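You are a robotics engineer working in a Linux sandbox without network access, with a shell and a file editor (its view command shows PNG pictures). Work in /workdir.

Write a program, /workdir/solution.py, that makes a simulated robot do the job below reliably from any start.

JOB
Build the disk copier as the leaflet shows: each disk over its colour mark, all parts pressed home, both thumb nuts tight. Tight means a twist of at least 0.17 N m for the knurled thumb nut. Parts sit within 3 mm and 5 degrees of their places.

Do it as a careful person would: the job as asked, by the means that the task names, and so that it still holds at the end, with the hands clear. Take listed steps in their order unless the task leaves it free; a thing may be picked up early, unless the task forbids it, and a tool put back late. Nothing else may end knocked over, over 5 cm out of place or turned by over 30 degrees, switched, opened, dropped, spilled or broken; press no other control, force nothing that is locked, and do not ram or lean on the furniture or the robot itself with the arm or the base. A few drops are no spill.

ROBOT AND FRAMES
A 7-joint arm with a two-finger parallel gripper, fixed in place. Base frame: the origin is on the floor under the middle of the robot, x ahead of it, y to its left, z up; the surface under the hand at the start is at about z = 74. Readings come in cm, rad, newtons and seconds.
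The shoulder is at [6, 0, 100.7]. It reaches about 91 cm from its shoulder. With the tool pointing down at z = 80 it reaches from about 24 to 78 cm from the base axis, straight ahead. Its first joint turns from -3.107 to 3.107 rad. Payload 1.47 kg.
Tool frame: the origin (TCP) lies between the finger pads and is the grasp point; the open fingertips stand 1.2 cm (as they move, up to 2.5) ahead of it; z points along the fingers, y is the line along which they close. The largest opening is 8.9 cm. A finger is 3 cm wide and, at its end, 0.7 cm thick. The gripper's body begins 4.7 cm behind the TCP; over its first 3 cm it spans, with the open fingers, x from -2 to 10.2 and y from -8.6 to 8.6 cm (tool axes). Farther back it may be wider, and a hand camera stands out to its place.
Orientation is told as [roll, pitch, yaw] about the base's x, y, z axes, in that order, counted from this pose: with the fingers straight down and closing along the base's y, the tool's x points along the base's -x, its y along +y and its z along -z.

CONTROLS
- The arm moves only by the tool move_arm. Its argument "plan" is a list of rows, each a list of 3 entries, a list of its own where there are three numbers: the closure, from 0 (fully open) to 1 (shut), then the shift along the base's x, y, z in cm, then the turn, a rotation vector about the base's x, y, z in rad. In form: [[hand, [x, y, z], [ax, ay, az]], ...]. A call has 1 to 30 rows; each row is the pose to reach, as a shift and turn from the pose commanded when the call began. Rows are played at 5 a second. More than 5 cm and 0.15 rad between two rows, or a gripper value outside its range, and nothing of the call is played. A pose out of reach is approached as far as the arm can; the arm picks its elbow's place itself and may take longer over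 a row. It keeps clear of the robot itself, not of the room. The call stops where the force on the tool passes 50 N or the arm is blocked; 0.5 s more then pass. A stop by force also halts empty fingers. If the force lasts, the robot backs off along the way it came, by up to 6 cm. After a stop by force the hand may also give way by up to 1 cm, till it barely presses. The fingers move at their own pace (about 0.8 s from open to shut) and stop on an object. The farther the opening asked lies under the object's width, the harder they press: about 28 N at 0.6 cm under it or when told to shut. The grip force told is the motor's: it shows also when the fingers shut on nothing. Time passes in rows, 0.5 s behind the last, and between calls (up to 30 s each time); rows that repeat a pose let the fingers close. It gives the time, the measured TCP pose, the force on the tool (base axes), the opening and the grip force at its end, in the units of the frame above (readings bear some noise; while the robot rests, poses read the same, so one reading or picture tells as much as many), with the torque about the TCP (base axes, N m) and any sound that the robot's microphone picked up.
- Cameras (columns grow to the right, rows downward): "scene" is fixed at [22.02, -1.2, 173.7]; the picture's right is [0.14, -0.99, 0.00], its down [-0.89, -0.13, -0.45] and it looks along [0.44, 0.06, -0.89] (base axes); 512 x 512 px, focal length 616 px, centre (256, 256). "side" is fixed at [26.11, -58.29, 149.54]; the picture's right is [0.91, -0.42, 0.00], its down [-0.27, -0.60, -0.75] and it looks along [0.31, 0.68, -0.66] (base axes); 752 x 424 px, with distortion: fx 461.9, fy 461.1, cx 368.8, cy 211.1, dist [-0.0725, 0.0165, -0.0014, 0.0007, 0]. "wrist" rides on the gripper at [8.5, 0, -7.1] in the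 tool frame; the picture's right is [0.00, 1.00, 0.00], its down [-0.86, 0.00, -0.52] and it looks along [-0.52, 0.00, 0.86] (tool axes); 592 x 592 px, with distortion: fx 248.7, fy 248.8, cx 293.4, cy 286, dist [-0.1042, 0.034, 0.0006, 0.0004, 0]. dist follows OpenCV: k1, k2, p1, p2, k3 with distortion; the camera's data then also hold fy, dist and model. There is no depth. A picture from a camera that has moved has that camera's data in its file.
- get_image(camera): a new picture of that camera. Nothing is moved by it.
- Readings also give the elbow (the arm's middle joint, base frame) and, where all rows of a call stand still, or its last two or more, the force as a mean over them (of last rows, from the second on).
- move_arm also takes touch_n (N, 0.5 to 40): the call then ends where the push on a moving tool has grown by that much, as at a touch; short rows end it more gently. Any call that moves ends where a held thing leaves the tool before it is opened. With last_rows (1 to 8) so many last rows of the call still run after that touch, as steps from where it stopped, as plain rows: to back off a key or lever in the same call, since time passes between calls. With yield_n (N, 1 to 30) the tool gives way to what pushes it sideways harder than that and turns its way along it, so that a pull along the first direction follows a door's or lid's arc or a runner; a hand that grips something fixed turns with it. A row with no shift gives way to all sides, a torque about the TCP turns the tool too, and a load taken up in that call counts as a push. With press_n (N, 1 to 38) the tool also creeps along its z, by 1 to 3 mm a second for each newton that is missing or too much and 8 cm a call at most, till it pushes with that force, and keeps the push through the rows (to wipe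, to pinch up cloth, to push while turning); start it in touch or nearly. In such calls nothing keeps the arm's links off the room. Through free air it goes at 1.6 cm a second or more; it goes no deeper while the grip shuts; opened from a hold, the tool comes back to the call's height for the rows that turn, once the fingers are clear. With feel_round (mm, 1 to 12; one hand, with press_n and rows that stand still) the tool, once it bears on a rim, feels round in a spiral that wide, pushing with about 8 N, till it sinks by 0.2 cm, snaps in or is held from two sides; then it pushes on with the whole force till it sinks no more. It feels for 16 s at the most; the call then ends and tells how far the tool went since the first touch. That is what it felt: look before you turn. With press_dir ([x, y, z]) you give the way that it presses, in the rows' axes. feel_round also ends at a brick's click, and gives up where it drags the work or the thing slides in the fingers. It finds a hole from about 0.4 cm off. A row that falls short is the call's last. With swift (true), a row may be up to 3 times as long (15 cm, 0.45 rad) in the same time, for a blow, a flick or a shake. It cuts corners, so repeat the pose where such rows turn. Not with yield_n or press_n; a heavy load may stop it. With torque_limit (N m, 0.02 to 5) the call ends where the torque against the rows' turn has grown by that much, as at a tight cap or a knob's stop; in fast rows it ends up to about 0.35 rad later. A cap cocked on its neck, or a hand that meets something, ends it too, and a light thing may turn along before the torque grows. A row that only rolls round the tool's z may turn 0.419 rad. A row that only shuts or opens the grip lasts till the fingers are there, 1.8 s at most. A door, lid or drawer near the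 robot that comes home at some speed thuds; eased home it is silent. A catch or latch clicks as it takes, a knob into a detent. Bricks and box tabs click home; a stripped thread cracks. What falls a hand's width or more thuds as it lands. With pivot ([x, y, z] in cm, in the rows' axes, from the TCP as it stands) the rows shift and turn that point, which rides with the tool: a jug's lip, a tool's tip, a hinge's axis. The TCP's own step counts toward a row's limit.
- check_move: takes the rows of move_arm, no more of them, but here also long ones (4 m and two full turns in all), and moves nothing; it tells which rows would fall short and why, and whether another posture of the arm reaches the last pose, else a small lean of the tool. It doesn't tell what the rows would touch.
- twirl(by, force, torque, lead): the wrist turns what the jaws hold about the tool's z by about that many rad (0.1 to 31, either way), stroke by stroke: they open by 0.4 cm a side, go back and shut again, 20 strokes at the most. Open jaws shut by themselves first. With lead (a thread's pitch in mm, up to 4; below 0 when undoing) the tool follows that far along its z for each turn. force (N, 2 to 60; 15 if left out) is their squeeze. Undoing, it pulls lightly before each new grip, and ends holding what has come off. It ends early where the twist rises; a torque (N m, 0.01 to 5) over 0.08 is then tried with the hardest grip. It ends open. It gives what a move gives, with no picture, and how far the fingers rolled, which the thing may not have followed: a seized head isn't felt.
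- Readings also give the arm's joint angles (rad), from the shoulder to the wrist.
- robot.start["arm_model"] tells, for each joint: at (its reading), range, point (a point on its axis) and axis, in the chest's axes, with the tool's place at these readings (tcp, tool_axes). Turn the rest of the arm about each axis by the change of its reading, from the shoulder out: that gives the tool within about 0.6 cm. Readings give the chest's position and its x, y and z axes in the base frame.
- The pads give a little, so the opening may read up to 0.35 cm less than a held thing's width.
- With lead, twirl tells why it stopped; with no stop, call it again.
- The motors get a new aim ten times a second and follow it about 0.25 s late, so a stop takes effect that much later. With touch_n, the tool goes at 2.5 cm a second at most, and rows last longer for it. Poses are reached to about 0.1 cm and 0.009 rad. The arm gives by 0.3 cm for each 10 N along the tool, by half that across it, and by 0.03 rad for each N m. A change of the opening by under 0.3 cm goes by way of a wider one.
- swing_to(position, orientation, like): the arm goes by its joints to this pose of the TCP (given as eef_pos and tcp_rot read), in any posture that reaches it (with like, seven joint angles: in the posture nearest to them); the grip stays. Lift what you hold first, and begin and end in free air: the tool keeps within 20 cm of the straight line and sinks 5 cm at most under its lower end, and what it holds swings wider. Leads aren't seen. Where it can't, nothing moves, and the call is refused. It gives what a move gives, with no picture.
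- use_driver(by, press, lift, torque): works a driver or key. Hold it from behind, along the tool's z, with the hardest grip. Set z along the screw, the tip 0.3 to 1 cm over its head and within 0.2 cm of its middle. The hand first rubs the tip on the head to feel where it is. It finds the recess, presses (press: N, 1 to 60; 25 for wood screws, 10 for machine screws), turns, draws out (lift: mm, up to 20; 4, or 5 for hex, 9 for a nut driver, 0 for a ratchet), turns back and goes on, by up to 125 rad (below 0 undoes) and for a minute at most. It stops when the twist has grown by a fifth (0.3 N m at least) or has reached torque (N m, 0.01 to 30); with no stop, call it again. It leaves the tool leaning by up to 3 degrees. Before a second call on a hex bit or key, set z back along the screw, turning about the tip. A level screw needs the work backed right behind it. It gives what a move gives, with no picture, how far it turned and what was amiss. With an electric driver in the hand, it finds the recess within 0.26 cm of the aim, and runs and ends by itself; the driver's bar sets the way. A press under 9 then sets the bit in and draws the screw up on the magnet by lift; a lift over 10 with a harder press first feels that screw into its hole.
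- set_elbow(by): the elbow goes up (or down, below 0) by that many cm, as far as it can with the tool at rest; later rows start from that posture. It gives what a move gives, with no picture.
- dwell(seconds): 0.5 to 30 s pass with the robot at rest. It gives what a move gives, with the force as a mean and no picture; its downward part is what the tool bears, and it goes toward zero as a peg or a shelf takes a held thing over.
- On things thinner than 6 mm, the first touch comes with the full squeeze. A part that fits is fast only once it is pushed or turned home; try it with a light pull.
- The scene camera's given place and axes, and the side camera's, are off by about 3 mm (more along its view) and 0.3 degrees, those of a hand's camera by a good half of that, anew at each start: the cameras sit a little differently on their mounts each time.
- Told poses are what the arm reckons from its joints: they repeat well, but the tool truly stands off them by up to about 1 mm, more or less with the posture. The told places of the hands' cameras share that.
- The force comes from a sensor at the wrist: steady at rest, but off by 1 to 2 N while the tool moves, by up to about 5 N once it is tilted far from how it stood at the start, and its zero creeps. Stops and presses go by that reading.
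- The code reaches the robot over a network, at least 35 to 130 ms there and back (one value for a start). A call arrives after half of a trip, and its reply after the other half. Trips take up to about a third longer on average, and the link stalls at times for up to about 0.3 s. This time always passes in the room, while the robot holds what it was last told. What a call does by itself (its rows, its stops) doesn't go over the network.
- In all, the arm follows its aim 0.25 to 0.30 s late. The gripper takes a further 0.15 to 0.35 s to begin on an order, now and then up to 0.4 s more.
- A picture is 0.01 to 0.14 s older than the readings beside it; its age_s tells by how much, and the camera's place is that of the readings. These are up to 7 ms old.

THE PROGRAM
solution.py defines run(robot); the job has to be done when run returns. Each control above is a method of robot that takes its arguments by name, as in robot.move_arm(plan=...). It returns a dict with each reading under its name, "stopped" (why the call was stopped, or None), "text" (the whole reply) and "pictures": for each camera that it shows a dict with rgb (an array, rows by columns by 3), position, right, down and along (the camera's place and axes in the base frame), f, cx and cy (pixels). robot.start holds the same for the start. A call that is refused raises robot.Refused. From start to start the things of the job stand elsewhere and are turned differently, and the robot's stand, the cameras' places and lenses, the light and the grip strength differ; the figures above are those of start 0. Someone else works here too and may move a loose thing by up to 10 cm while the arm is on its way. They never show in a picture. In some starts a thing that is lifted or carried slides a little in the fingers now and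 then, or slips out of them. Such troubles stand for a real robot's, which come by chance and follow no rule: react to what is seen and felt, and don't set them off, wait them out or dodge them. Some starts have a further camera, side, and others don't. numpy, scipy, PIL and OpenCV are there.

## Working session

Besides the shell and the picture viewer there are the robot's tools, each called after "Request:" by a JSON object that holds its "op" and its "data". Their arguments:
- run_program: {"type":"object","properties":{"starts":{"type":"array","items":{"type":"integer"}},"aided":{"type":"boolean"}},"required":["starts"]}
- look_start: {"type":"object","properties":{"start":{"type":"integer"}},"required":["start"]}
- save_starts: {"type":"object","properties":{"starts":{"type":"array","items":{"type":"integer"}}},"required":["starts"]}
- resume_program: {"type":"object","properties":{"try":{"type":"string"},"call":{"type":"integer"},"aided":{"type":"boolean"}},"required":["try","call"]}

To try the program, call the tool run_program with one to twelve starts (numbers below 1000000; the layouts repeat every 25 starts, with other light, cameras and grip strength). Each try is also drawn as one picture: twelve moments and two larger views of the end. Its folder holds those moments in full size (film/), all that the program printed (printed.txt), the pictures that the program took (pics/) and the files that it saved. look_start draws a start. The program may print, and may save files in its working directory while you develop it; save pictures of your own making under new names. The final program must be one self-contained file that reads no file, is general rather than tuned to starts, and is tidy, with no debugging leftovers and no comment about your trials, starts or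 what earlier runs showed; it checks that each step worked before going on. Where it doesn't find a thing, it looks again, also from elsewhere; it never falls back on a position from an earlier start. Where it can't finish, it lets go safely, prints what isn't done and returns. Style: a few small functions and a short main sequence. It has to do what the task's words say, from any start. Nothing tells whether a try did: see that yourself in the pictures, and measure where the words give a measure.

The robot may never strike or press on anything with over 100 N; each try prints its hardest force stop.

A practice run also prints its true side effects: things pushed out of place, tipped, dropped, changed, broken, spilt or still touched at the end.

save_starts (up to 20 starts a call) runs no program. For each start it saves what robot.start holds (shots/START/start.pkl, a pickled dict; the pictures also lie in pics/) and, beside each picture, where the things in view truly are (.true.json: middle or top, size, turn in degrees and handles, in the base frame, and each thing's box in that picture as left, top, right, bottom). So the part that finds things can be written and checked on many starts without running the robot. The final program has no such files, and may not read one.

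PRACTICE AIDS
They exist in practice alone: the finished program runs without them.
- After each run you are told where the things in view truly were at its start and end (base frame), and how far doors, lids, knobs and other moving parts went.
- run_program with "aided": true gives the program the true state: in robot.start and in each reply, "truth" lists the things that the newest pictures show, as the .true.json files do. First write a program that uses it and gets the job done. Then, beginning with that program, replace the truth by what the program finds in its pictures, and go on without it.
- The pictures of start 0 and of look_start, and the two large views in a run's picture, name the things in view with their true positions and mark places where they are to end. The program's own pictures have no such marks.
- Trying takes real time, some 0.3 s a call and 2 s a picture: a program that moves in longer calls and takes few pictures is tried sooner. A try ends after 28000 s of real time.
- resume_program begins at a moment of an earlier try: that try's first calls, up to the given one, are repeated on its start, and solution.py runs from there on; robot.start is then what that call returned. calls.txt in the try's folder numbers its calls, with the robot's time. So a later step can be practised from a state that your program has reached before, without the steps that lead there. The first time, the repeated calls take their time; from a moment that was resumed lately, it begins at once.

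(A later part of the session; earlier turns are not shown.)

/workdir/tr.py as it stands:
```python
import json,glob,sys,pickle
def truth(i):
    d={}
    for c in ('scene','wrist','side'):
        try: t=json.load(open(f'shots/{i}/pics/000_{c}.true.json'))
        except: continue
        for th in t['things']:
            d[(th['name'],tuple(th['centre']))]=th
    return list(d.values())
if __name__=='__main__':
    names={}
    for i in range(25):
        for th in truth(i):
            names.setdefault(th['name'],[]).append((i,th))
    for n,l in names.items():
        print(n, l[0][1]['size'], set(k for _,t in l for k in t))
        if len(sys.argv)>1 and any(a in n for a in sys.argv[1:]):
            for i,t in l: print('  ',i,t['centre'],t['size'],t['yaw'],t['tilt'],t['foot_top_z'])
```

View /workdir/runs/003_start2/pics/000_wrist.png

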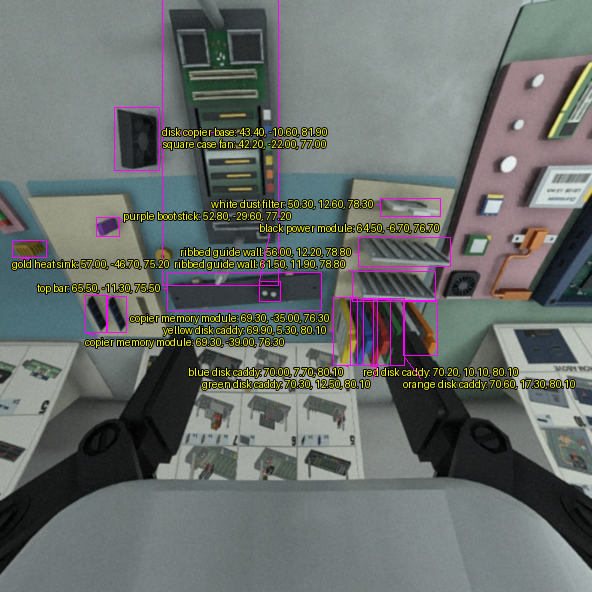

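```bash
cd /workdir; python3 -c "
import cv2, numpy as np
ims=[cv2.imread(f'shots/{i}/pics/000_scene.png') for i in range(10,19)]
cv2.imwrite('v/c.png',np.vstack([np.hstack(ims[i*3:i*3+3]) for i in range(3)]))
ims=[cv2.imread(f'shots/{i}/pics/000_scene.png') for i in range(19,25)]
cv2.imwrite('v/d.png',np.vstack([np.hstack(ims[i*3:i*3+3]) for i in range(2)]))
import pickle
for i in range(25):
    s=pickle.load(open(f'shots/{i}/start.pkl','rb'))
    w=s['pictures']['wrist']
    print(i,s['eef_pos'],s['tcp_rot'],s['chest position'],list(s['pictures']),s['pictures']['scene']['position'],s['pictures']['scene']['f'],w['f'],w['rgb'].shape,(w['position']-s['eef_pos']).round(2),w['along'], s['joint angles'])
"; python3 tr.py wall stick red memory filter
```

```text
0 [39.53, 27.32, 108.22] [0.0, 0.0, 0.0] [0.0, 0.02, 100.72] ['scene', 'wrist', 'side'] [ 22.02  -1.2  173.7 ] 615.9 248.7 (592, 592, 3) [-8.54 -0.01  7.02] [ 5.17e-01  4.00e-04 -8.56e-01] [0.688, -0.157, -0.005, 1.881, 0.0, 1.417, -2.457]
1 [44.91, -28.92, 104.3] [0.0, 0.0, 0.002] [0.0, 0.01, 100.7] ['scene', 'wrist', 'side'] [ 34.27   8.37 176.4 ] 535.7 248.7 (592, 592, 3) [-8.48  0.    7.01] [ 0.5188  0.0016 -0.8549] [-0.599, 0.017, -0.042, 1.803, 0.002, 1.321, 2.499]
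2 [51.42, -2.82, 104.43] [-0.002, 0.0, 0.0] [0.0, 0.01, 100.7] ['scene', 'wrist', 'side'] [ 79.55  -7.17 173.55] 485.1 248.7 (592, 592, 3) [-8.47  0.03  7.04] [ 0.518  -0.0021 -0.8555] [1.548, -0.585, -1.276, 1.878, -0.562, 1.473, -2.752]
3 [39.78, -23.66, 106.13] [0.0, 0.0, 0.0] [0.02, -0.02, 100.71] ['scene', 'wrist', 'side'] [ 36.27 -16.36 181.47] 468.5 248.7 (592, 592, 3) [-8.47 -0.02  7.04] [ 5.166e-01 -2.000e-04 -8.562e-01] [-0.703, -0.229, 0.08, 2.009, 0.019, 1.36, 2.513]
4 [38.74, 30.3, 107.15] [0.0, 0.0, 0.0] [0.02, 0.0, 100.7] ['scene', 'wrist', 'side'] [ 34.32 -23.06 174.6 ] 514.3 248.7 (592, 592, 3) [-8.49 -0.01  7.04] [ 5.176e-01 -7.000e-04 -8.557e-01] [0.717, -0.112, 0.028, 1.864, 0.003, 1.389, -2.396]
5 [40.22, 22.35, 103.13] [0.0, -0.002, 0.0] [0.01, 0.02, 100.7] ['scene', 'wrist', 'side'] [ 24.89 -16.55 180.89] 545.8 248.7 (592, 592, 3) [-8.51 -0.03  7.02] [ 5.192e-01  5.000e-04 -8.547e-01] [0.897, -0.246, -0.284, 2.103, -0.073, 1.276, -2.501]
6 [9.02, -45.7, 106.68] [0.002, 0.002, 0.002] [0.0, -0.01, 100.71] ['scene', 'wrist', 'side'] [ -2.72 -54.26 176.61] 538.2 248.7 (592, 592, 3) [-8.47 -0.03  7.06] [ 5.17e-01  5.00e-04 -8.56e-01] [-1.499, -0.073, -0.005, 1.836, -0.002, 1.381, 1.637]
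7 [46.1, 27.0, 102.86] [0.0, 0.0, 0.0] [-0.01, 0.0, 100.7] ['scene', 'wrist', 'side'] [ 32.68   2.05 175.5 ] 495.5 248.7 (592, 592, 3) [-8.53  0.03  7.05] [ 5.174e-01  1.000e-04 -8.558e-01] [0.545, 0.016, 0.049, 1.847, 0.0, 1.279, -2.548]
8 [38.23, 8.34, 107.37] [-0.002, 0.0, 0.002] [0.01, -0.01, 100.71] ['scene', 'wrist', 'side'] [ 32.38 -28.51 173.47] 457.1 248.7 (592, 592, 3) [-8.47 -0.04  7.02] [ 0.5172 -0.0014 -0.8559] [1.419, -0.81, -0.763, 2.162, -0.525, 1.621, -2.335]
9 [36.45, 39.08, 108.34] [-0.001, 0.002, 0.0] [0.0, -0.02, 100.68] ['scene', 'wrist', 'side'] [ 52.48 -15.37 181.31] 495.2 248.7 (592, 592, 3) [-8.47 -0.04  7.06] [ 0.5153 -0.0024 -0.857 ] [0.895, 0.061, 0.014, 1.634, 0.0, 1.45, -2.234]
10 [42.95, 31.69, 100.89] [0.0, 0.0, 0.0] [0.0, -0.01, 100.72] ['scene', 'wrist', 'side'] [ 28.67 -21.33 177.16] 395.6 248.7 (592, 592, 3) [-8.45  0.    7.04] [ 0.5171  0.0009 -0.8559] [0.658, 0.033, 0.051, 1.881, -0.002, 1.227, -2.433]
11 [40.29, 0.5, 108.86] [0.004, -0.002, -0.002] [-0.01, 0.02, 100.72] ['scene', 'wrist', 'side'] [6.0280e+01 6.0000e-02 1.8289e+02] 516.0 248.7 (592, 592, 3) [-8.53  0.02  7.01] [ 5.187e-01  3.000e-04 -8.550e-01] [1.335, -0.866, -0.815, 2.082, -0.593, 1.707, -2.501]
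12 [35.92, 29.27, 108.79] [0.002, -0.005, 0.004] [0.0, -0.01, 100.7] ['scene', 'wrist', 'side'] [ 36.    25.32 176.95] 477.6 248.7 (592, 592, 3) [-8.51 -0.06  6.99] [ 0.5224  0.0033 -0.8528] [0.728, -0.208, 0.042, 1.916, 0.007, 1.428, -2.377]
13 [30.26, 31.7, 100.9] [0.0, 0.0, 0.0] [0.0, -0.02, 100.69] ['scene', 'wrist', 'side'] [ 20.16  -2.37 214.8 ] 703.4 248.7 (592, 592, 3) [-8.55  0.    7.01] [ 0.5173 -0.     -0.8558] [0.908, -0.26, 0.009, 2.19, 0.002, 1.211, -2.227]
14 [42.34, 0.09, 108.55] [0.002, -0.002, 0.002] [-0.02, 0.0, 100.71] ['scene', 'wrist', 'side'] [ 17.33 -17.09 210.09] 703.4 248.7 (592, 592, 3) [-8.54  0.    7.02] [ 5.174e-01  8.000e-04 -8.558e-01] [1.346, -0.801, -0.874, 2.04, -0.586, 1.667, -2.555]
15 [19.87, -41.27, 99.44] [0.0, 0.0, 0.0] [0.0, -0.0, 100.68] ['scene', 'wrist', 'side'] [-31.58 -15.03 207.55] 703.4 248.7 (592, 592, 3) [-8.47 -0.06  7.02] [ 5.168e-01  5.000e-04 -8.561e-01] [-1.213, -0.129, -0.033, 2.105, -0.005, 1.166, 1.899]
16 [25.72, 28.68, 108.13] [0.0, 0.0, 0.001] [-0.0, 0.01, 100.71] ['scene', 'wrist', 'side'] [1.6200e+01 1.0000e-02 1.7733e+02] 585.3 248.7 (592, 592, 3) [-8.51  0.    7.03] [ 0.5163  0.0012 -0.8563] [0.965, -0.442, 0.002, 2.138, 0.002, 1.445, -2.176]
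17 [36.26, -25.03, 109.64] [0.0, 0.0, 0.0] [-0.01, 0.0, 100.71] ['scene', 'wrist', 'side'] [ 17.7   -5.93 177.76] 519.8 248.7 (592, 592, 3) [-8.52  0.04  7.  ] [ 0.5179  0.0009 -0.8555] [-0.667, -0.286, -0.021, 1.965, -0.005, 1.463, 2.456]
18 [45.68, -15.64, 101.33] [0.0, 0.0, 0.002] [-0.0, 0.01, 100.72] ['scene', 'wrist', 'side'] [ 31.8   20.27 177.81] 463.8 248.7 (592, 592, 3) [-8.5   0.03  7.03] [ 5.163e-01 -8.000e-04 -8.565e-01] [-0.742, -0.182, 0.339, 2.091, 0.065, 1.222, 2.712]
19 [28.61, 42.76, 109.25] [0.0, 0.0, 0.0] [0.01, 0.01, 100.7] ['scene', 'wrist', 'side'] [ 28.72 -17.24 182.96] 517.6 248.7 (592, 592, 3) [-8.53  0.03  7.02] [ 5.174e-01  7.000e-04 -8.558e-01] [1.07, 0.023, 0.014, 1.656, 0.0, 1.464, -2.058]
20 [45.48, -8.81, 104.49] [0.0, 0.0, 0.002] [0.0, -0.0, 100.68] ['scene', 'wrist', 'side'] [ 38.39  -8.58 178.69] 505.3 248.7 (592, 592, 3) [-8.53 -0.05  7.03] [ 5.174e-01 -6.000e-04 -8.558e-01] [-1.695, -0.775, 1.059, 2.033, 0.656, 1.559, 2.34]
21 [40.35, -3.5, 109.8] [-0.002, 0.0, 0.0] [-0.01, -0.01, 100.69] ['scene', 'wrist', 'side'] [ 19.14   4.39 210.73] 703.4 248.7 (592, 592, 3) [-8.48  0.02  7.03] [ 0.5179 -0.0029 -0.8554] [-1.487, -0.892, 0.826, 2.04, 0.62, 1.756, 2.384]
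22 [44.74, -0.08, 99.91] [0.0, 0.002, 0.0] [-0.01, 0.01, 100.69] ['scene', 'wrist', 'side'] [ 16.49 -14.36 212.1 ] 703.4 248.7 (592, 592, 3) [-8.49  0.04  7.02] [ 0.5155 -0.0013 -0.8569] [1.4, -0.817, -1.063, 2.197, -0.696, 1.457, -2.534]
23 [36.77, 13.55, 105.19] [0.0, 0.0, 0.0] [-0.02, 0.01, 100.72] ['scene', 'wrist', 'side'] [ 3.212e+01 -6.000e-02  1.774e+02] 534.9 248.7 (592, 592, 3) [-8.53 -0.03  7.01] [ 5.167e-01 -6.000e-04 -8.562e-01] [1.208, -0.618, -0.593, 2.243, -0.333, 1.44, -2.389]
24 [45.91, -6.02, 104.55] [0.0, 0.001, 0.002] [-0.02, 0.0, 100.7] ['scene', 'wrist', 'side'] [ 19.07  22.3  206.13] 613.9 248.7 (592, 592, 3) [-8.55 -0.01  7.03] [ 5.169e-01  6.000e-04 -8.560e-01] [-1.655, -0.813, 1.058, 2.028, 0.684, 1.587, 2.384]
disk copier base [26.0, 10.0, 15.9] {'name', 'box', 'yaw', 'tilt', 'centre', 'foot_top_z', 'size'}
ribbed guide wall [10.4, 0.8, 8.8] {'name', 'box', 'yaw', 'tilt', 'centre', 'foot_top_z', 'size'}
   0 [61.1, 26.7, 78.8] [10.4, 0.8, 8.8] -88.0 1 [74.4, 83.2]
   0 [55.6, 26.6, 78.8] [10.4, 0.8, 8.8] -88.0 1 [74.4, 83.2]
   1 [62.7, 17.5, 78.8] [10.4, 0.8, 8.8] -89.0 1 [74.4, 83.2]
   1 [57.2, 17.4, 78.8] [10.4, 0.8, 8.8] -89.0 1 [74.4, 83.2]
   2 [61.5, 11.9, 78.8] [10.4, 0.8, 8.8] -94.0 1 [74.4, 83.2]
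   2 [56.0, 12.2, 78.8] [10.4, 0.8, 8.8] -94.0 1 [74.4, 83.2]
   3 [62.7, 21.2, 78.8] [10.4, 0.8, 8.8] -89.0 1 [74.4, 83.2]
   3 [57.2, 21.2, 78.8] [10.4, 0.8, 8.8] -89.0 1 [74.4, 83.2]
   4 [63.2, 17.1, 78.8] [10.4, 0.8, 8.8] -87.0 1 [74.4, 83.2]
   4 [57.7, 16.8, 78.8] [10.4, 0.8, 8.8] -87.0 1 [74.4, 83.2]
   5 [62.1, 12.0, 78.8] [10.4, 0.8, 8.8] -88.0 1 [74.4, 83.2]
   5 [56.6, 11.9, 78.8] [10.4, 0.8, 8.8] -88.0 1 [74.4, 83.2]
   6 [27.6, -57.5, 78.8] [10.4, 0.8, 8.8] 180.0 1 [74.4, 83.2]
   6 [27.6, -52.0, 78.8] [10.4, 0.8, 8.8] -180.0 1 [74.4, 83.2]
   7 [62.5, 17.6, 78.8] [10.4, 0.8, 8.8] -90.0 1 [74.4, 83.2]
   7 [57.0, 17.6, 78.8] [10.4, 0.8, 8.8] -90.0 1 [74.4, 83.2]
   8 [62.5, 27.6, 78.8] [10.4, 0.8, 8.8] -90.0 1 [74.4, 83.2]
   8 [57.0, 27.6, 78.8] [10.4, 0.8, 8.8] -90.0 1 [74.4, 83.2]
   9 [62.0, 21.7, 78.8] [10.4, 0.8, 8.8] -90.0 1 [74.4, 83.2]
   9 [56.5, 21.6, 78.8] [10.4, 0.8, 8.8] -90.0 1 [74.4, 83.2]
   10 [62.5, 22.6, 78.8] [10.4, 0.8, 8.8] -90.0 1 [74.4, 83.2]
   10 [57.0, 22.6, 78.8] [10.4, 0.8, 8.8] -90.0 1 [74.4, 83.2]
   11 [59.6, 22.6, 78.8] [10.4, 0.8, 8.8] -89.0 1 [74.4, 83.2]
   11 [54.1, 22.6, 78.8] [10.4, 0.8, 8.8] -89.0 1 [74.4, 83.2]
   12 [60.5, 27.9, 78.8] [10.4, 0.8, 8.8] -90.0 1 [74.4, 83.2]
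   12 [55.0, 27.9, 78.8] [10.4, 0.8, 8.8] -90.0 1 [74.4, 83.2]
   13 [62.5, 12.6, 78.8] [10.4, 0.8, 8.8] -90.0 1 [74.4, 83.2]
   13 [57.0, 12.6, 78.8] [10.4, 0.8, 8.8] -90.0 1 [74.4, 83.2]
   14 [61.8, 21.5, 78.8] [10.4, 0.8, 8.8] -91.0 1 [74.4, 83.2]
   14 [56.3, 21.6, 78.8] [10.4, 0.8, 8.8] -91.0 1 [74.4, 83.2]
   15 [27.6, -57.5, 78.8] [10.4, 0.8, 8.8] 180.0 1 [74.4, 83.2]
   15 [27.6, -52.0, 78.8] [10.4, 0.8, 8.8] -180.0 1 [74.4, 83.2]
   16 [54.8, 29.1, 78.8] [10.4, 0.8, 8.8] -77.0 1 [74.4, 83.2]
   16 [49.4, 27.9, 78.8] [10.4, 0.8, 8.8] -77.0 1 [74.4, 83.2]
   17 [60.3, 22.5, 78.8] [10.4, 0.8, 8.8] -91.0 1 [74.4, 83.2]
   17 [54.8, 22.6, 78.8] [10.4, 0.8, 8.8] -91.0 1 [74.4, 83.2]
   18 [62.5, 22.6, 78.8] [10.4, 0.8, 8.8] -90.0 1 [74.4, 83.2]
   18 [57.0, 22.6, 78.8] [10.4, 0.8, 8.8] -90.0 1 [74.4, 83.2]
   19 [64.7, 21.7, 78.8] [10.4, 0.8, 8.8] -92.0 1 [74.4, 83.2]
   19 [59.2, 21.8, 78.8] [10.4, 0.8, 8.8] -92.0 1 [74.4, 83.2]
   20 [62.5, 22.6, 78.8] [10.4, 0.8, 8.8] -90.0 1 [74.4, 83.2]
   20 [57.0, 22.6, 78.8] [10.4, 0.8, 8.8] -90.0 1 [74.4, 83.2]
   21 [59.6, 22.5, 78.8] [10.4, 0.8, 8.8] -88.0 1 [74.4, 83.2]
   21 [54.1, 22.3, 78.8] [10.4, 0.8, 8.8] -88.0 1 [74.4, 83.2]
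   22 [62.4, 11.9, 78.8] [10.4, 0.8, 8.8] -90.0 1 [74.4, 83.2]
   22 [56.9, 11.9, 78.8] [10.4, 0.8, 8.8] -90.0 1 [74.4, 83.2]
   23 [62.5, 12.6, 78.8] [10.4, 0.8, 8.8] -90.0 1 [74.4, 83.2]
   23 [57.0, 12.6, 78.8] [10.4, 0.8, 8.8] -90.0 1 [74.4, 83.2]
   24 [62.5, 22.6, 78.8] [10.4, 0.8, 8.8] -90.0 1 [74.4, 83.2]
   24 [57.0, 22.6, 78.8] [10.4, 0.8, 8.8] -90.0 1 [74.4, 83.2]
square case fan [1.5, 6.0, 6.0] {'name', 'box', 'yaw', 'tilt', 'centre', 'foot_top_z', 'size'}
white dust filter [0.5, 6.2, 7.8] {'name', 'box', 'yaw', 'tilt', 'centre', 'foot_top_z', 'size'}
   0 [49.9, 26.4, 78.3] [0.5, 6.2, 7.8] 2.0 0 [74.4, 82.2]
   1 [51.5, 17.3, 78.3] [0.5, 6.2, 7.8] 1.0 0 [74.4, 82.2]
   2 [50.3, 12.6, 78.3] [0.5, 6.2, 7.8] -4.0 0 [74.4, 82.2]
   3 [51.5, 21.1, 78.3] [0.5, 6.2, 7.8] 1.0 0 [74.4, 82.2]
   4 [52.0, 16.4, 78.3] [0.5, 6.2, 7.8] 3.0 0 [74.4, 82.2]
   5 [50.8, 11.7, 78.3] [0.5, 6.2, 7.8] 2.0 0 [74.4, 82.2]
   6 [27.6, -46.3, 78.3] [0.5, 6.2, 7.8] -90.0 0 [74.4, 82.2]
   7 [51.3, 17.6, 78.3] [0.5, 6.2, 7.8] 0.0 0 [74.4, 82.2]
   8 [51.3, 27.6, 78.3] [0.5, 6.2, 7.8] 0.0 0 [74.4, 82.2]
   9 [50.8, 21.6, 78.3] [0.5, 6.2, 7.8] 0.0 0 [74.4, 82.2]
   10 [51.3, 22.6, 78.3] [0.5, 6.2, 7.8] 0.0 0 [74.4, 82.2]
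   11 [48.4, 22.5, 78.3] [0.5, 6.2, 7.8] 1.0 0 [74.4, 82.2]
   12 [49.3, 28.0, 78.3] [0.5, 6.2, 7.8] 0.0 0 [74.4, 82.2]
   13 [51.3, 12.6, 78.3] [0.5, 6.2, 7.8] 0.0 0 [74.4, 82.2]
   14 [50.6, 21.8, 78.3] [0.5, 6.2, 7.8] -1.0 0 [74.4, 82.2]
   15 [27.6, -46.3, 78.3] [0.5, 6.2, 7.8] -90.0 0 [74.4, 82.2]
   16 [43.8, 26.6, 78.3] [0.5, 6.2, 7.8] 13.0 0 [74.4, 82.2]
   17 [49.1, 22.7, 78.3] [0.5, 6.2, 7.8] -1.0 0 [74.4, 82.2]
   18 [51.3, 22.6, 78.3] [0.5, 6.2, 7.8] 0.0 0 [74.4, 82.2]
   19 [53.5, 22.0, 78.3] [0.5, 6.2, 7.8] -2.0 0 [74.4, 82.2]
   20 [51.3, 22.6, 78.3] [0.5, 6.2, 7.8] 0.0 0 [74.4, 82.2]
   21 [48.4, 22.1, 78.3] [0.5, 6.2, 7.8] 2.0 0 [74.4, 82.2]
   22 [51.1, 11.8, 78.3] [0.5, 6.2, 7.8] 0.0 0 [74.4, 82.2]
   23 [51.3, 12.6, 78.3] [0.5, 6.2, 7.8] 0.0 0 [74.4, 82.2]
   24 [51.3, 22.6, 78.3] [0.5, 6.2, 7.8] 0.0 0 [74.4, 82.2]
top bar [26.2, 4.8, 0.6] {'name', 'box', 'yaw', 'tilt', 'centre', 'foot_top_z', 'size'}
copier memory module [0.3, 6.8, 3.0] {'name', 'box', 'yaw', 'tilt', 'centre', 'foot_top_z', 'size'}
   0 [74.4, -19.0, 76.3] [0.3, 6.8, 3.0] -89.0 1 [74.8, 77.8]
   0 [74.4, -23.0, 76.3] [0.3, 6.8, 3.0] -89.0 1 [74.8, 77.8]
   1 [69.3, -30.0, 76.3] [0.3, 6.8, 3.0] -90.0 1 [74.8, 77.8]
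   1 [69.3, -34.0, 76.3] [0.3, 6.8, 3.0] -90.0 1 [74.8, 77.8]
   2 [69.3, -35.0, 76.3] [0.3, 6.8, 3.0] -90.0 1 [74.8, 77.8]
   2 [69.3, -39.0, 76.3] [0.3, 6.8, 3.0] -90.0 1 [74.8, 77.8]
   3 [69.3, -25.0, 76.3] [0.3, 6.8, 3.0] -91.0 1 [74.8, 77.8]
   3 [69.3, -29.0, 76.3] [0.3, 6.8, 3.0] -91.0 1 [74.8, 77.8]
   4 [69.3, -30.0, 76.3] [0.3, 6.8, 3.0] -90.0 1 [74.8, 77.8]
   4 [69.3, -34.0, 76.3] [0.3, 6.8, 3.0] -90.0 1 [74.8, 77.8]
   5 [69.3, -35.0, 76.3] [0.3, 6.8, 3.0] -90.0 1 [74.8, 77.8]
   5 [69.3, -39.0, 76.3] [0.3, 6.8, 3.0] -90.0 1 [74.8, 77.8]
   6 [-20.1, -64.3, 76.3] [0.3, 6.8, 3.0] 180.0 1 [74.8, 77.8]
   6 [-24.1, -64.3, 76.3] [0.3, 6.8, 3.0] 180.0 1 [74.8, 77.8]
   7 [69.3, -29.4, 76.3] [0.3, 6.8, 3.0] -90.0 1 [74.8, 77.8]
   7 [69.3, -33.4, 76.3] [0.3, 6.8, 3.0] -90.0 1 [74.8, 77.8]
   8 [62.5, -23.0, 76.3] [0.3, 6.8, 3.0] -92.0 1 [74.8, 77.8]
   8 [62.4, -27.0, 76.3] [0.3, 6.8, 3.0] -92.0 1 [74.8, 77.8]
   9 [69.3, -25.1, 76.3] [0.3, 6.8, 3.0] -90.0 1 [74.8, 77.8]
   9 [69.3, -29.1, 76.3] [0.3, 6.8, 3.0] -90.0 1 [74.8, 77.8]
   10 [64.3, -25.2, 76.3] [0.3, 6.8, 3.0] -91.0 1 [74.8, 77.8]
   10 [64.2, -29.2, 76.3] [0.3, 6.8, 3.0] -91.0 1 [74.8, 77.8]
   11 [68.0, -26.2, 76.3] [0.3, 6.8, 3.0] -90.0 1 [74.8, 77.8]
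   11 [68.0, -30.2, 76.3] [0.3, 6.8, 3.0] -90.0 1 [74.8, 77.8]
   12 [68.3, -19.5, 76.3] [0.3, 6.8, 3.0] -89.0 1 [74.8, 77.8]
   12 [68.3, -23.5, 76.3] [0.3, 6.8, 3.0] -89.0 1 [74.8, 77.8]
   13 [68.4, -34.8, 76.3] [0.3, 6.8, 3.0] -88.0 1 [74.8, 77.8]
   13 [68.5, -38.8, 76.3] [0.3, 6.8, 3.0] -88.0 1 [74.8, 77.8]
   14 [69.3, -25.0, 76.3] [0.3, 6.8, 3.0] -90.0 1 [74.8, 77.8]
   14 [69.3, -29.0, 76.3] [0.3, 6.8, 3.0] -90.0 1 [74.8, 77.8]
   15 [-20.1, -64.3, 76.3] [0.3, 6.8, 3.0] -180.0 1 [74.8, 77.8]
   15 [-24.1, -64.3, 76.3] [0.3, 6.8, 3.0] -180.0 1 [74.8, 77.8]
   16 [74.1, -14.5, 76.3] [0.3, 6.8, 3.0] -91.0 1 [74.8, 77.8]
   16 [74.0, -18.5, 76.3] [0.3, 6.8, 3.0] -91.0 1 [74.8, 77.8]
   17 [63.7, -26.7, 76.3] [0.3, 6.8, 3.0] -94.0 1 [74.8, 77.8]
   17 [63.4, -30.7, 76.3] [0.3, 6.8, 3.0] -94.0 1 [74.8, 77.8]
   18 [69.1, -24.8, 76.3] [0.3, 6.8, 3.0] -88.0 1 [74.8, 77.8]
   18 [69.2, -28.8, 76.3] [0.3, 6.8, 3.0] -88.0 1 [74.8, 77.8]
   19 [73.5, -26.7, 76.3] [0.3, 6.8, 3.0] -95.0 1 [74.8, 77.8]
   19 [73.2, -30.6, 76.3] [0.3, 6.8, 3.0] -95.0 1 [74.8, 77.8]
   20 [69.3, -25.0, 76.3] [0.3, 6.8, 3.0] -90.0 1 [74.8, 77.8]
   20 [69.3, -29.0, 76.3] [0.3, 6.8, 3.0] -90.0 1 [74.8, 77.8]
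   21 [69.1, -26.0, 76.3] [0.3, 6.8, 3.0] -92.0 1 [74.8, 77.8]
   21 [69.0, -30.0, 76.3] [0.3, 6.8, 3.0] -92.0 1 [74.8, 77.8]
   22 [70.2, -35.0, 76.3] [0.3, 6.8, 3.0] -89.0 1 [74.8, 77.8]
   22 [70.3, -39.0, 76.3] [0.3, 6.8, 3.0] -89.0 1 [74.8, 77.8]
   23 [67.5, -33.9, 76.3] [0.3, 6.8, 3.0] -89.0 1 [74.8, 77.8]
   23 [67.6, -37.9, 76.3] [0.3, 6.8, 3.0] -89.0 1 [74.8, 77.8]
   24 [70.1, -26.3, 76.3] [0.3, 6.8, 3.0] -92.0 1 [74.8, 77.8]
   24 [70.0, -30.3, 76.3] [0.3, 6.8, 3.0] -92.0 1 [74.8, 77.8]
gold heat sink [2.4, 2.4, 2.0] {'name', 'box', 'yaw', 'tilt', 'centre', 'foot_top_z', 'size'}
black power module [2.2, 3.0, 1.8] {'name', 'box', 'yaw', 'tilt', 'centre', 'foot_top_z', 'size'}
purple boot stick [0.8, 1.7, 4.5] {'name', 'box', 'yaw', 'tilt', 'centre', 'foot_top_z', 'size'}
   0 [57.8, -13.9, 77.2] [0.8, 1.7, 4.5] -89.0 0 [75.0, 79.5]
   1 [52.8, -24.6, 77.2] [0.8, 1.7, 4.5] -90.0 0 [75.0, 79.5]
   2 [52.8, -29.6, 77.2] [0.8, 1.7, 4.5] -90.0 0 [75.0, 79.5]
   3 [52.9, -19.3, 77.2] [0.8, 1.7, 4.5] -91.0 0 [75.0, 79.5]
   4 [52.8, -24.6, 77.2] [0.8, 1.7, 4.5] -90.0 0 [75.0, 79.5]
   5 [52.8, -29.6, 77.2] [0.8, 1.7, 4.5] -90.0 0 [75.0, 79.5]
   6 [-14.6, -47.8, 77.2] [0.8, 1.7, 4.5] -180.0 0 [75.0, 79.5]
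   7 [52.8, -23.9, 77.2] [0.8, 1.7, 4.5] -90.0 0 [75.0, 79.5]
   8 [46.2, -16.9, 77.2] [0.8, 1.7, 4.5] -92.0 0 [75.0, 79.5]
   9 [52.8, -19.6, 77.2] [0.8, 1.7, 4.5] -90.0 0 [75.0, 79.5]
   10 [47.9, -19.3, 77.2] [0.8, 1.7, 4.5] -91.0 0 [75.0, 79.5]
   11 [51.6, -20.7, 77.2] [0.8, 1.7, 4.5] -90.0 0 [75.0, 79.5]
   12 [51.6, -14.4, 77.2] [0.8, 1.7, 4.5] -89.0 0 [75.0, 79.5]
   13 [51.7, -29.9, 77.2] [0.8, 1.7, 4.5] -88.0 0 [75.0, 79.5]
   14 [52.8, -19.6, 77.2] [0.8, 1.7, 4.5] -90.0 0 [75.0, 79.5]
   15 [-14.6, -47.8, 77.2] [0.8, 1.7, 4.5] -180.0 0 [75.0, 79.5]
   16 [57.7, -8.7, 77.2] [0.8, 1.7, 4.5] -91.0 0 [75.0, 79.5]
   17 [47.6, -20.1, 77.2] [0.8, 1.7, 4.5] -94.0 0 [75.0, 79.5]
   18 [52.4, -19.9, 77.2] [0.8, 1.7, 4.5] -88.0 0 [75.0, 79.5]
   19 [57.5, -19.8, 77.2] [0.8, 1.7, 4.5] -95.0 0 [75.0, 79.5]
   20 [52.8, -19.6, 77.2] [0.8, 1.7, 4.5] -90.0 0 [75.0, 79.5]
   21 [52.7, -20.1, 77.2] [0.8, 1.7, 4.5] -92.0 0 [75.0, 79.5]
   22 [53.6, -29.8, 77.2] [0.8, 1.7, 4.5] -89.0 0 [75.0, 79.5]
   23 [50.9, -28.7, 77.2] [0.8, 1.7, 4.5] -89.0 0 [75.0, 79.5]
   24 [53.8, -20.3, 77.2] [0.8, 1.7, 4.5] -92.0 0 [75.0, 79.5]
red disk caddy [1.0, 7.0, 11.5] {'name', 'box', 'yaw', 'tilt', 'centre', 'foot_top_z', 'size'}
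   0 [69.9, 25.8, 80.1] [1.0, 7.0, 11.5] -88.0 0 [74.4, 85.9]
   1 [71.5, 16.4, 80.1] [1.0, 7.0, 11.5] -89.0 0 [74.4, 85.9]
   2 [70.2, 10.1, 80.1] [1.0, 7.0, 11.5] -94.0 0 [74.4, 85.9]
   3 [71.5, 20.1, 80.1] [1.0, 7.0, 11.5] -89.0 0 [74.4, 85.9]
   4 [72.0, 16.4, 80.1] [1.0, 7.0, 11.5] -87.0 0 [74.4, 85.9]
   5 [70.9, 11.1, 80.1] [1.0, 7.0, 11.5] -88.0 0 [74.4, 85.9]
   6 [26.4, -66.3, 80.1] [1.0, 7.0, 11.5] 180.0 0 [74.4, 85.9]
   7 [71.3, 16.4, 80.1] [1.0, 7.0, 11.5] -90.0 0 [74.4, 85.9]
   8 [71.3, 26.4, 80.1] [1.0, 7.0, 11.5] -90.0 0 [74.4, 85.9]
   9 [70.8, 20.6, 80.1] [1.0, 7.0, 11.5] -90.0 0 [74.4, 85.9]
   10 [71.3, 21.4, 80.1] [1.0, 7.0, 11.5] -90.0 0 [74.4, 85.9]
   11 [68.4, 21.6, 80.1] [1.0, 7.0, 11.5] -89.0 0 [74.4, 85.9]
   12 [69.2, 26.6, 80.1] [1.0, 7.0, 11.5] -90.0 0 [74.4, 85.9]
   13 [71.3, 11.4, 80.1] [1.0, 7.0, 11.5] -90.0 0 [74.4, 85.9]
   14 [70.5, 20.1, 80.1] [1.0, 7.0, 11.5] -91.0 0 [74.4, 85.9]
   15 [26.4, -66.3, 80.1] [1.0, 7.0, 11.5] 180.0 0 [74.4, 85.9]
   16 [63.6, 29.8, 80.1] [1.0, 7.0, 11.5] -77.0 0 [74.4, 85.9]
   17 [69.0, 21.2, 80.1] [1.0, 7.0, 11.5] -91.0 0 [74.4, 85.9]
   18 [71.3, 21.4, 80.1] [1.0, 7.0, 11.5] -90.0 0 [74.4, 85.9]
   19 [73.4, 20.2, 80.1] [1.0, 7.0, 11.5] -92.0 0 [74.4, 85.9]
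   20 [71.3, 21.4, 80.1] [1.0, 7.0, 11.5] -90.0 0 [74.4, 85.9]
   21 [68.4, 21.6, 80.1] [1.0, 7.0, 11.5] -88.0 0 [74.4, 85.9]
   22 [71.1, 10.8, 80.1] [1.0, 7.0, 11.5] -90.0 0 [74.4, 85.9]
   23 [71.3, 11.4, 80.1] [1.0, 7.0, 11.5] -90.0 0 [74.4, 85.9]
   24 [71.3, 21.4, 80.1] [1.0, 7.0, 11.5] -90.0 0 [74.4, 85.9]
orange disk caddy [1.0, 7.0, 11.5] {'name', 'box', 'yaw', 'tilt', 'centre', 'foot_top_z', 'size'}
yellow disk caddy [1.0, 7.0, 11.5] {'name', 'box', 'yaw', 'tilt', 'centre', 'foot_top_z', 'size'}
green disk caddy [1.0, 7.0, 11.5] {'name', 'box', 'yaw', 'tilt', 'centre', 'foot_top_z', 'size'}
blue disk caddy [1.0, 7.0, 11.5] {'name', 'box', 'yaw', 'tilt', 'centre', 'foot_top_z', 'size'}
```

View /workdir/v/c.png

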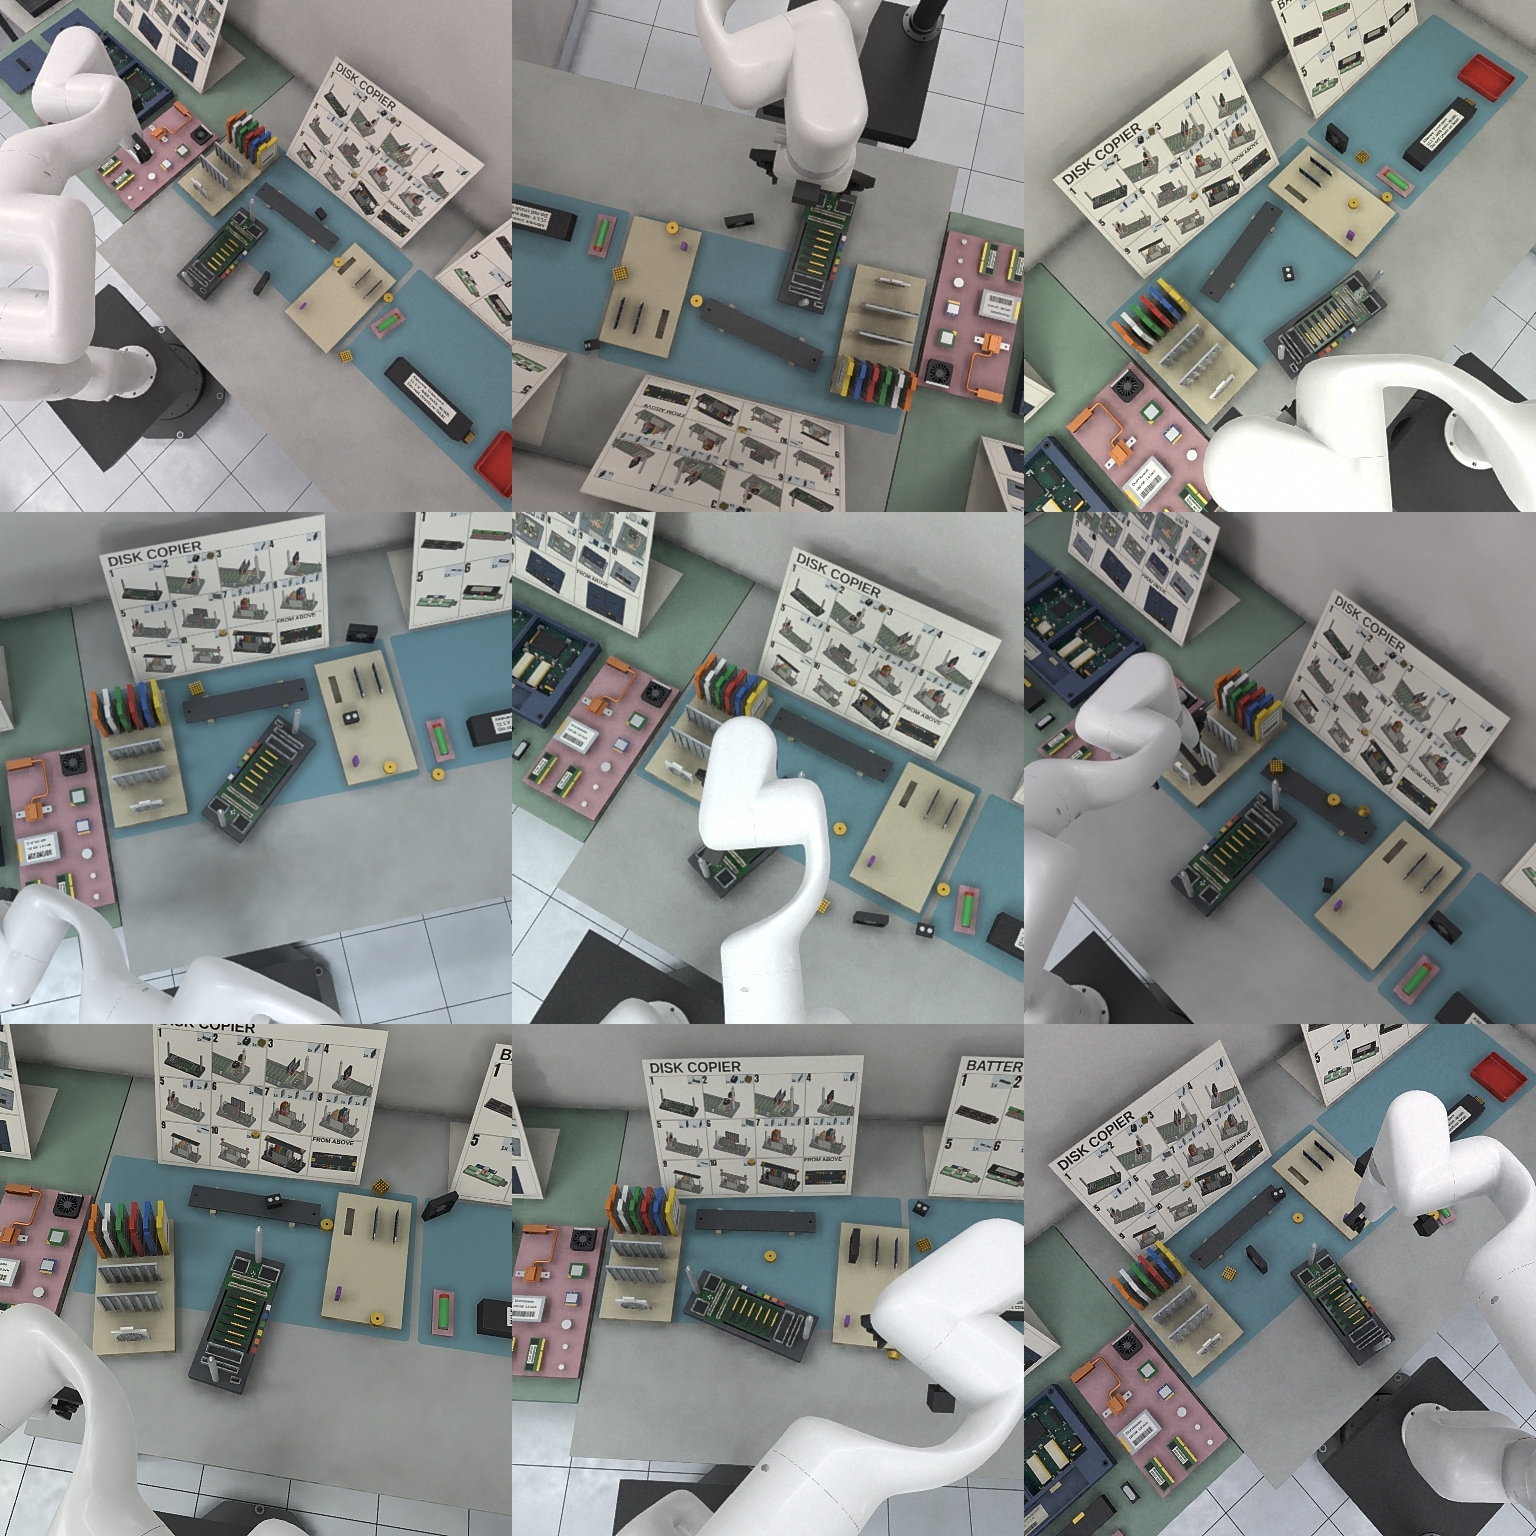

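```bash
cd /workdir
cat > solution.py <<'E'
import numpy as np, os, sys
from scipy.spatial.transform import Rotation as Rot
R0=np.diag([-1.,1,-1])
def rpy(R): return Rot.from_matrix(R@R0).as_euler('xyz').tolist()
def ori(yaw,pitch=0,roll=0):
    return (Rot.from_euler('z',yaw)*Rot.from_euler('y',pitch)*Rot.from_euler('x',roll)).as_matrix()@R0
def run(robot):
    print(os.getcwd(), os.listdir('.'), os.path.exists('/workdir/tr.py'), sys.version, os.cpu_count())
    print([a for a in dir(robot) if not a.startswith('_')])
    def go(p,R,like=None,cams=('wrist',)):
        try:
            kw={} if like is None else dict(like=like)
            r=robot.swing_to(position=list(p),orientation=rpy(R),**kw)
        except robot.Refused as e:
            print('refused',p,e); return
        print(r['text'].replace('\n',' | '))
        for c in cams: robot.get_image(camera=c)
    r=robot.move_arm(plan=[[0,[0,0,1],[0,0,0]]]); print(r['text'], list(r['pictures']))
    # leaflet
    go([62,14,104],ori(0,-0.5),like=[0.2,0,0,1.8,0,1.4,-2.9])
    go([74,14,100],ori(0,-0.5))
    go([78,12,92],ori(0,-0.35))
    go([70,10,105],ori(0,-0.5))
    go([60,-8,105],ori(np.pi/2),like=[0,0,0,1.8,0,1.4,1.5])
    go([64,3.5,100],ori(np.pi/2),cams=('wrist','scene','side'))
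    go([64,3.5,100],ori(np.pi))
    go([64,3.5,100],ori(-np.pi/2))
    print(robot.check_move(plan=[[0,[30,0,0],[0,0,0]]]))
E
```

```text
(no output)
```

Request:
{"op": "run_program", "data": {"starts": [0]}}

```text
start 0: the program ran to its end; ended at 23 s after 20 calls; force stops 0; side effects: none; picture: runs/004_start0/film.png
truly, at the start (base frame, cm): disk copier base middle [63.9, 3.5, 81.9], turned -91.0 degrees; ribbed guide wall middle [61.1, 26.7, 78.8], turned -88.0 degrees; ribbed guide wall middle [55.6, 26.6, 78.8], turned -88.0 degrees; square case fan middle [51.7, 6.5, 77.0], turned 169.0 degrees; white dust filter middle [49.9, 26.4, 78.3], turned 2.0 degrees; top bar middle [74.8, 4.0, 75.5], turned -90.0 degrees; copier memory module middle [74.4, -19.0, 76.3], turned -89.0 degrees; copier memory module middle [74.4, -23.0, 76.3], turned -89.0 degrees; gold heat sink middle [79.2, 6.5, 75.2], turned -58.0 degrees; black power module middle [74.0, -28.9, 74.9], turned 73.0 degrees; purple boot stick middle [57.8, -13.9, 77.2], turned -89.0 degrees; red disk caddy middle [69.9, 25.8, 80.1], turned -88.0 degrees; orange disk caddy middle [69.8, 32.9, 80.1], turned -88.0 degrees; yellow disk caddy middle [70.1, 21.0, 80.1], turned -88.0 degrees; green disk caddy middle [69.9, 28.2, 80.1], turned -88.0 degrees; blue disk caddy middle [70.0, 23.4, 80.1], turned -88.0 degrees
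truly, at the end (base frame, cm): disk copier base middle [63.9, 3.5, 81.9], turned -91.0 degrees; ribbed guide wall middle [61.1, 26.7, 78.8], turned -88.0 degrees; ribbed guide wall middle [55.6, 26.6, 78.8], turned -88.0 degrees; square case fan middle [51.7, 6.5, 77.0], turned 169.0 degrees; white dust filter middle [49.9, 26.4, 78.3], turned 2.0 degrees; top bar middle [74.8, 4.0, 75.5], turned -90.0 degrees; copier memory module middle [74.4, -19.0, 76.3], turned -89.0 degrees; copier memory module middle [74.4, -23.0, 76.3], turned -89.0 degrees; gold heat sink middle [79.2, 6.5, 75.2], turned -58.0 degrees; black power module middle [74.0, -28.9, 74.9], turned 73.0 degrees; purple boot stick middle [57.8, -13.9, 77.2], turned -89.0 degrees; red disk caddy middle [69.9, 25.8, 80.1], turned -88.0 degrees; orange disk caddy middle [69.8, 32.9, 80.1], turned -88.0 degrees; yellow disk caddy middle [70.1, 21.0, 80.1], turned -88.0 degrees; green disk caddy middle [69.9, 28.2, 80.1], turned -88.0 degrees; blue disk caddy middle [70.0, 23.4, 80.1], turned -88.0 degrees
_torque: [0.02, -0.01, 0.0] | opening: 8.88 | grasp_force: 0.0 | joint angles: [-0.389, 0.949, 0.981, 1.223, -0.974, 1.047, -2.524] | elbow: [31.31, -5.59, 115.4] | chest position: [0.0, 0.02, 100.72] | chest axes: [[1.0, 0.0, 0.0], [0.0, 1.0, 0.0], [0.0, 0.0, 1.0]]
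time_s: 9.3 | eef_pos: [70.1, 9.91, 104.98] | tcp_rot: [0.006, -0.496, -0.002] | contact_force: [-0.1, 0.0, -0.1] | ft_torque: [0.01, -0.05, 0.0] | opening: 8.88 | grasp_force: 0.1 | joint angles: [-0.82, 0.527, 1.246, 1.655, -0.805, 0.913, -2.503] | elbow: [20.69, -8.38, 125.19] | chest position: [0.0, 0.02, 100.72] | chest axes: [[1.0, 0.0, 0.0], [0.0, 1.0, 0.0], [0.0, 0.0, 1.0]]
time_s: 14.7 | eef_pos: [60.03, -8.1, 104.99] | tcp_rot: [0.0, 0.003, 1.569] | contact_force: [-0.1, -0.2, -0.2] | ft_torque: [0.03, -0.02, -0.01] | opening: 8.88 | grasp_force: 0.1 | joint angles: [-0.145, 0.236, -0.002, 1.51, -0.003, 1.395, 1.426] | elbow: [17.8, -1.72, 128.01] | chest position: [0.0, 0.02, 100.72] | chest axes: [[1.0, 0.0, 0.0], [0.0, 1.0, 0.0], [0.0, 0.0, 1.0]]
time_s: 16.7 | eef_pos: [64.03, 3.56, 100.07] | tcp_rot: [0.0, 0.003, 1.571] | contact_force: [0.0, -0.3, 0.0] | ft_torque: [0.04, 0.01, 0.0] | opening: 8.88 | grasp_force: 0.0 | joint angles: [0.059, 0.368, 0.003, 1.464, -0.005, 1.309, 1.635] | elbow: [21.39, 0.89, 126.09] | chest position: [0.0, 0.02, 100.72] | chest axes: [[1.0, 0.0, 0.0], [0.0, 1.0, 0.0], [0.0, 0.0, 1.0]]
time_s: 19.6 | eef_pos: [63.99, 3.48, 100.06] | tcp_rot: [0.002, 0.0, -3.138] | contact_force: [-0.2, -0.1, 0.0] | ft_torque: [0.01, -0.02, -0.01] | opening: 8.88 | grasp_force: 0.0 | joint angles: [-0.344, 0.41, 0.518, 1.461, -0.208, 1.325, 0.185] | elbow: [21.8, -2.9, 125.8] | chest position: [0.0, 0.02, 100.72] | chest axes: [[1.0, 0.0, 0.0], [0.0, 1.0, 0.0], [0.0, 0.0, 1.0]]
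time_s: 23.2 | eef_pos: [64.02, 3.5, 100.01] | tcp_rot: [0.003, 0.0, -1.571] | contact_force: [-0.2, -0.2, 0.2] | ft_torque: [0.02, -0.02, 0.01] | opening: 8.88 | grasp_force: 0.1 | joint angles: [-0.396, 0.419, 0.585, 1.468, -0.234, 1.321, -1.365] | elbow: [21.8, -3.48, 125.71] | chest position: [0.0, 0.02, 100.72] | chest axes: [[1.0, 0.0, 0.0], [0.0, 1.0, 0.0], [0.0, 0.0, 1.0]]
{'stopped': None, 'text': 'would fall short: row 1 (row 1: the arm is stretched; short by 20.2 cm and 0.0 rad; no clear posture reaches the last pose from here)', 'would fall short': 'row 1 (row 1: the arm is stretched; short by 20.2 cm and 0.0 rad; no clear posture reaches the last pose from here)', 'pictures': {}}
```

```bash
cd /workdir; ls runs/004_start0 runs/004_start0/pics | tr '\n' ' '; head -c 1500 runs/004_start0/printed.txt; echo; cat runs/004_start0/calls.txt | cut -c1-200
```

```text
runs/004_start0: calls.txt film film.png pics printed.txt solution.py  runs/004_start0/pics: 000_scene.json 000_scene.png 000_side.json 000_side.png 000_wrist.json 000_wrist.png 003_wrist.json 003_wrist.png 005_wrist.json 005_wrist.png 008_wrist.json 008_wrist.png 010_wrist.json 010_wrist.png 013_wrist.json 013_wrist.png 015_wrist.json 015_wrist.png 016_scene.json 016_scene.png 017_side.json 017_side.png 019_wrist.json 019_wrist.png 022_wrist.json 022_wrist.png /workdir/runs/004_start0 ['.link', 'solution.py', 'printed.txt', 'pics'] True 3.13.15 (main, Aug  5 2026, 12:25:43) [GCC 15.3.0] 2
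['Refused', 'start']
time_s: 0.9
eef_pos: [39.48, 27.26, 109.25]
tcp_rot: [0.0, 0.0, 0.0]
contact_force: [0.3, -0.2, -0.1]
ft_torque: [0.01, 0.04, 0.0]
opening: 8.88
grasp_force: 0.0
joint angles: [0.688, -0.155, -0.003, 1.85, 0.0, 1.447, -2.459]
elbow: [6.5, 0.38, 130.5]
joints allow a turn about the tool's z of: [5.585, -0.524]
chest position: [0.0, 0.02, 100.72]
chest axes: [[1.0, 0.0, 0.0], [0.0, 1.0, 0.0], [0.0, 0.0, 1.0]] []
time_s: 2.8 | eef_pos: [62.0, 13.91, 104.0] | tcp_rot: [-0.002, -0.499, 0.004] | contact_force: [-0.1, -0.1, -0.2] | ft_torque: [0.02, -0.05, 0.0] | opening: 8.88 | grasp_force: 0.2 | joint angles: [0.473, 0.003, -0.195, 2.011, -0.215, 0.656, -2.73] | elbow: [11.1, 1.5, 129.99] | chest position: [0.0, 0.02, 100.72] | chest axes: [[1.0, -0.0001, 0.0], [0.0001, 1.0, 0.0], [0.0, 0.0, 1.0]]
time_s: 4.6 | eef_pos: [74.04, 14.01, 100.0] | tcp_rot: [0.002, -0.503, 0.0] | contact_force: [-0.1, 0.1, 0.0] | ft_torque: [0.0, -0.04, -0.01] | opening: 8.88 | grasp_force: 0.1 | joint angles: [-0.216, 0.482, 0.552, 1.555, -0.538, 0.728, -2.595] | elbow: [23.71, -1.1, 124.58] | chest position: [0.0, 0.02, 100.72] | chest axes: [[1.0, -0.0001, 0.0], [0.0001, 1.0, 0.0], [0.0, 0.0, 1.0]]
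time_s: 7.0 | eef_pos: [78.01, 12.09, 92.01] | tcp_rot: [0.0, -0.351, 0.002] | contact_force: [0.0, -0.1, 0.2] | ft_torque: [0.02, -0.01, 0.0] | opening: 
1 0.9 s move_arm
2 2.8 s swing_to
3 2.9 s get_image
4 4.6 s swing_to
5 4.8 s get_image
6 7.0 s swing_to
7 7.1 s get_image
8 9.3 s swing_to
9 9.4 s get_image
10 14.7 s swing_to
11 14.8 s get_image
12 16.7 s swing_to
13 16.8 s get_image
14 17.0 s get_image
15 17.1 s get_image
16 19.6 s swing_to
17 19.7 s get_image
18 23.2 s swing_to
19 23.3 s get_image
20 23.4 s check_move
```

```bash
cd /workdir; python3 -c "
import cv2, numpy as np
P='runs/004_start0/pics/'
ims=[cv2.imread(P+f'{i:03d}_wrist.png')[::-1,::-1] for i in (5,8,10)]+[cv2.imread(P+f'{i:03d}_wrist.png') for i in (15,19,22)]
cv2.imwrite('v/c.png',np.vstack([np.hstack(ims[i*3:i*3+3]) for i in range(2)]))
"
```

```text
(no output)
```

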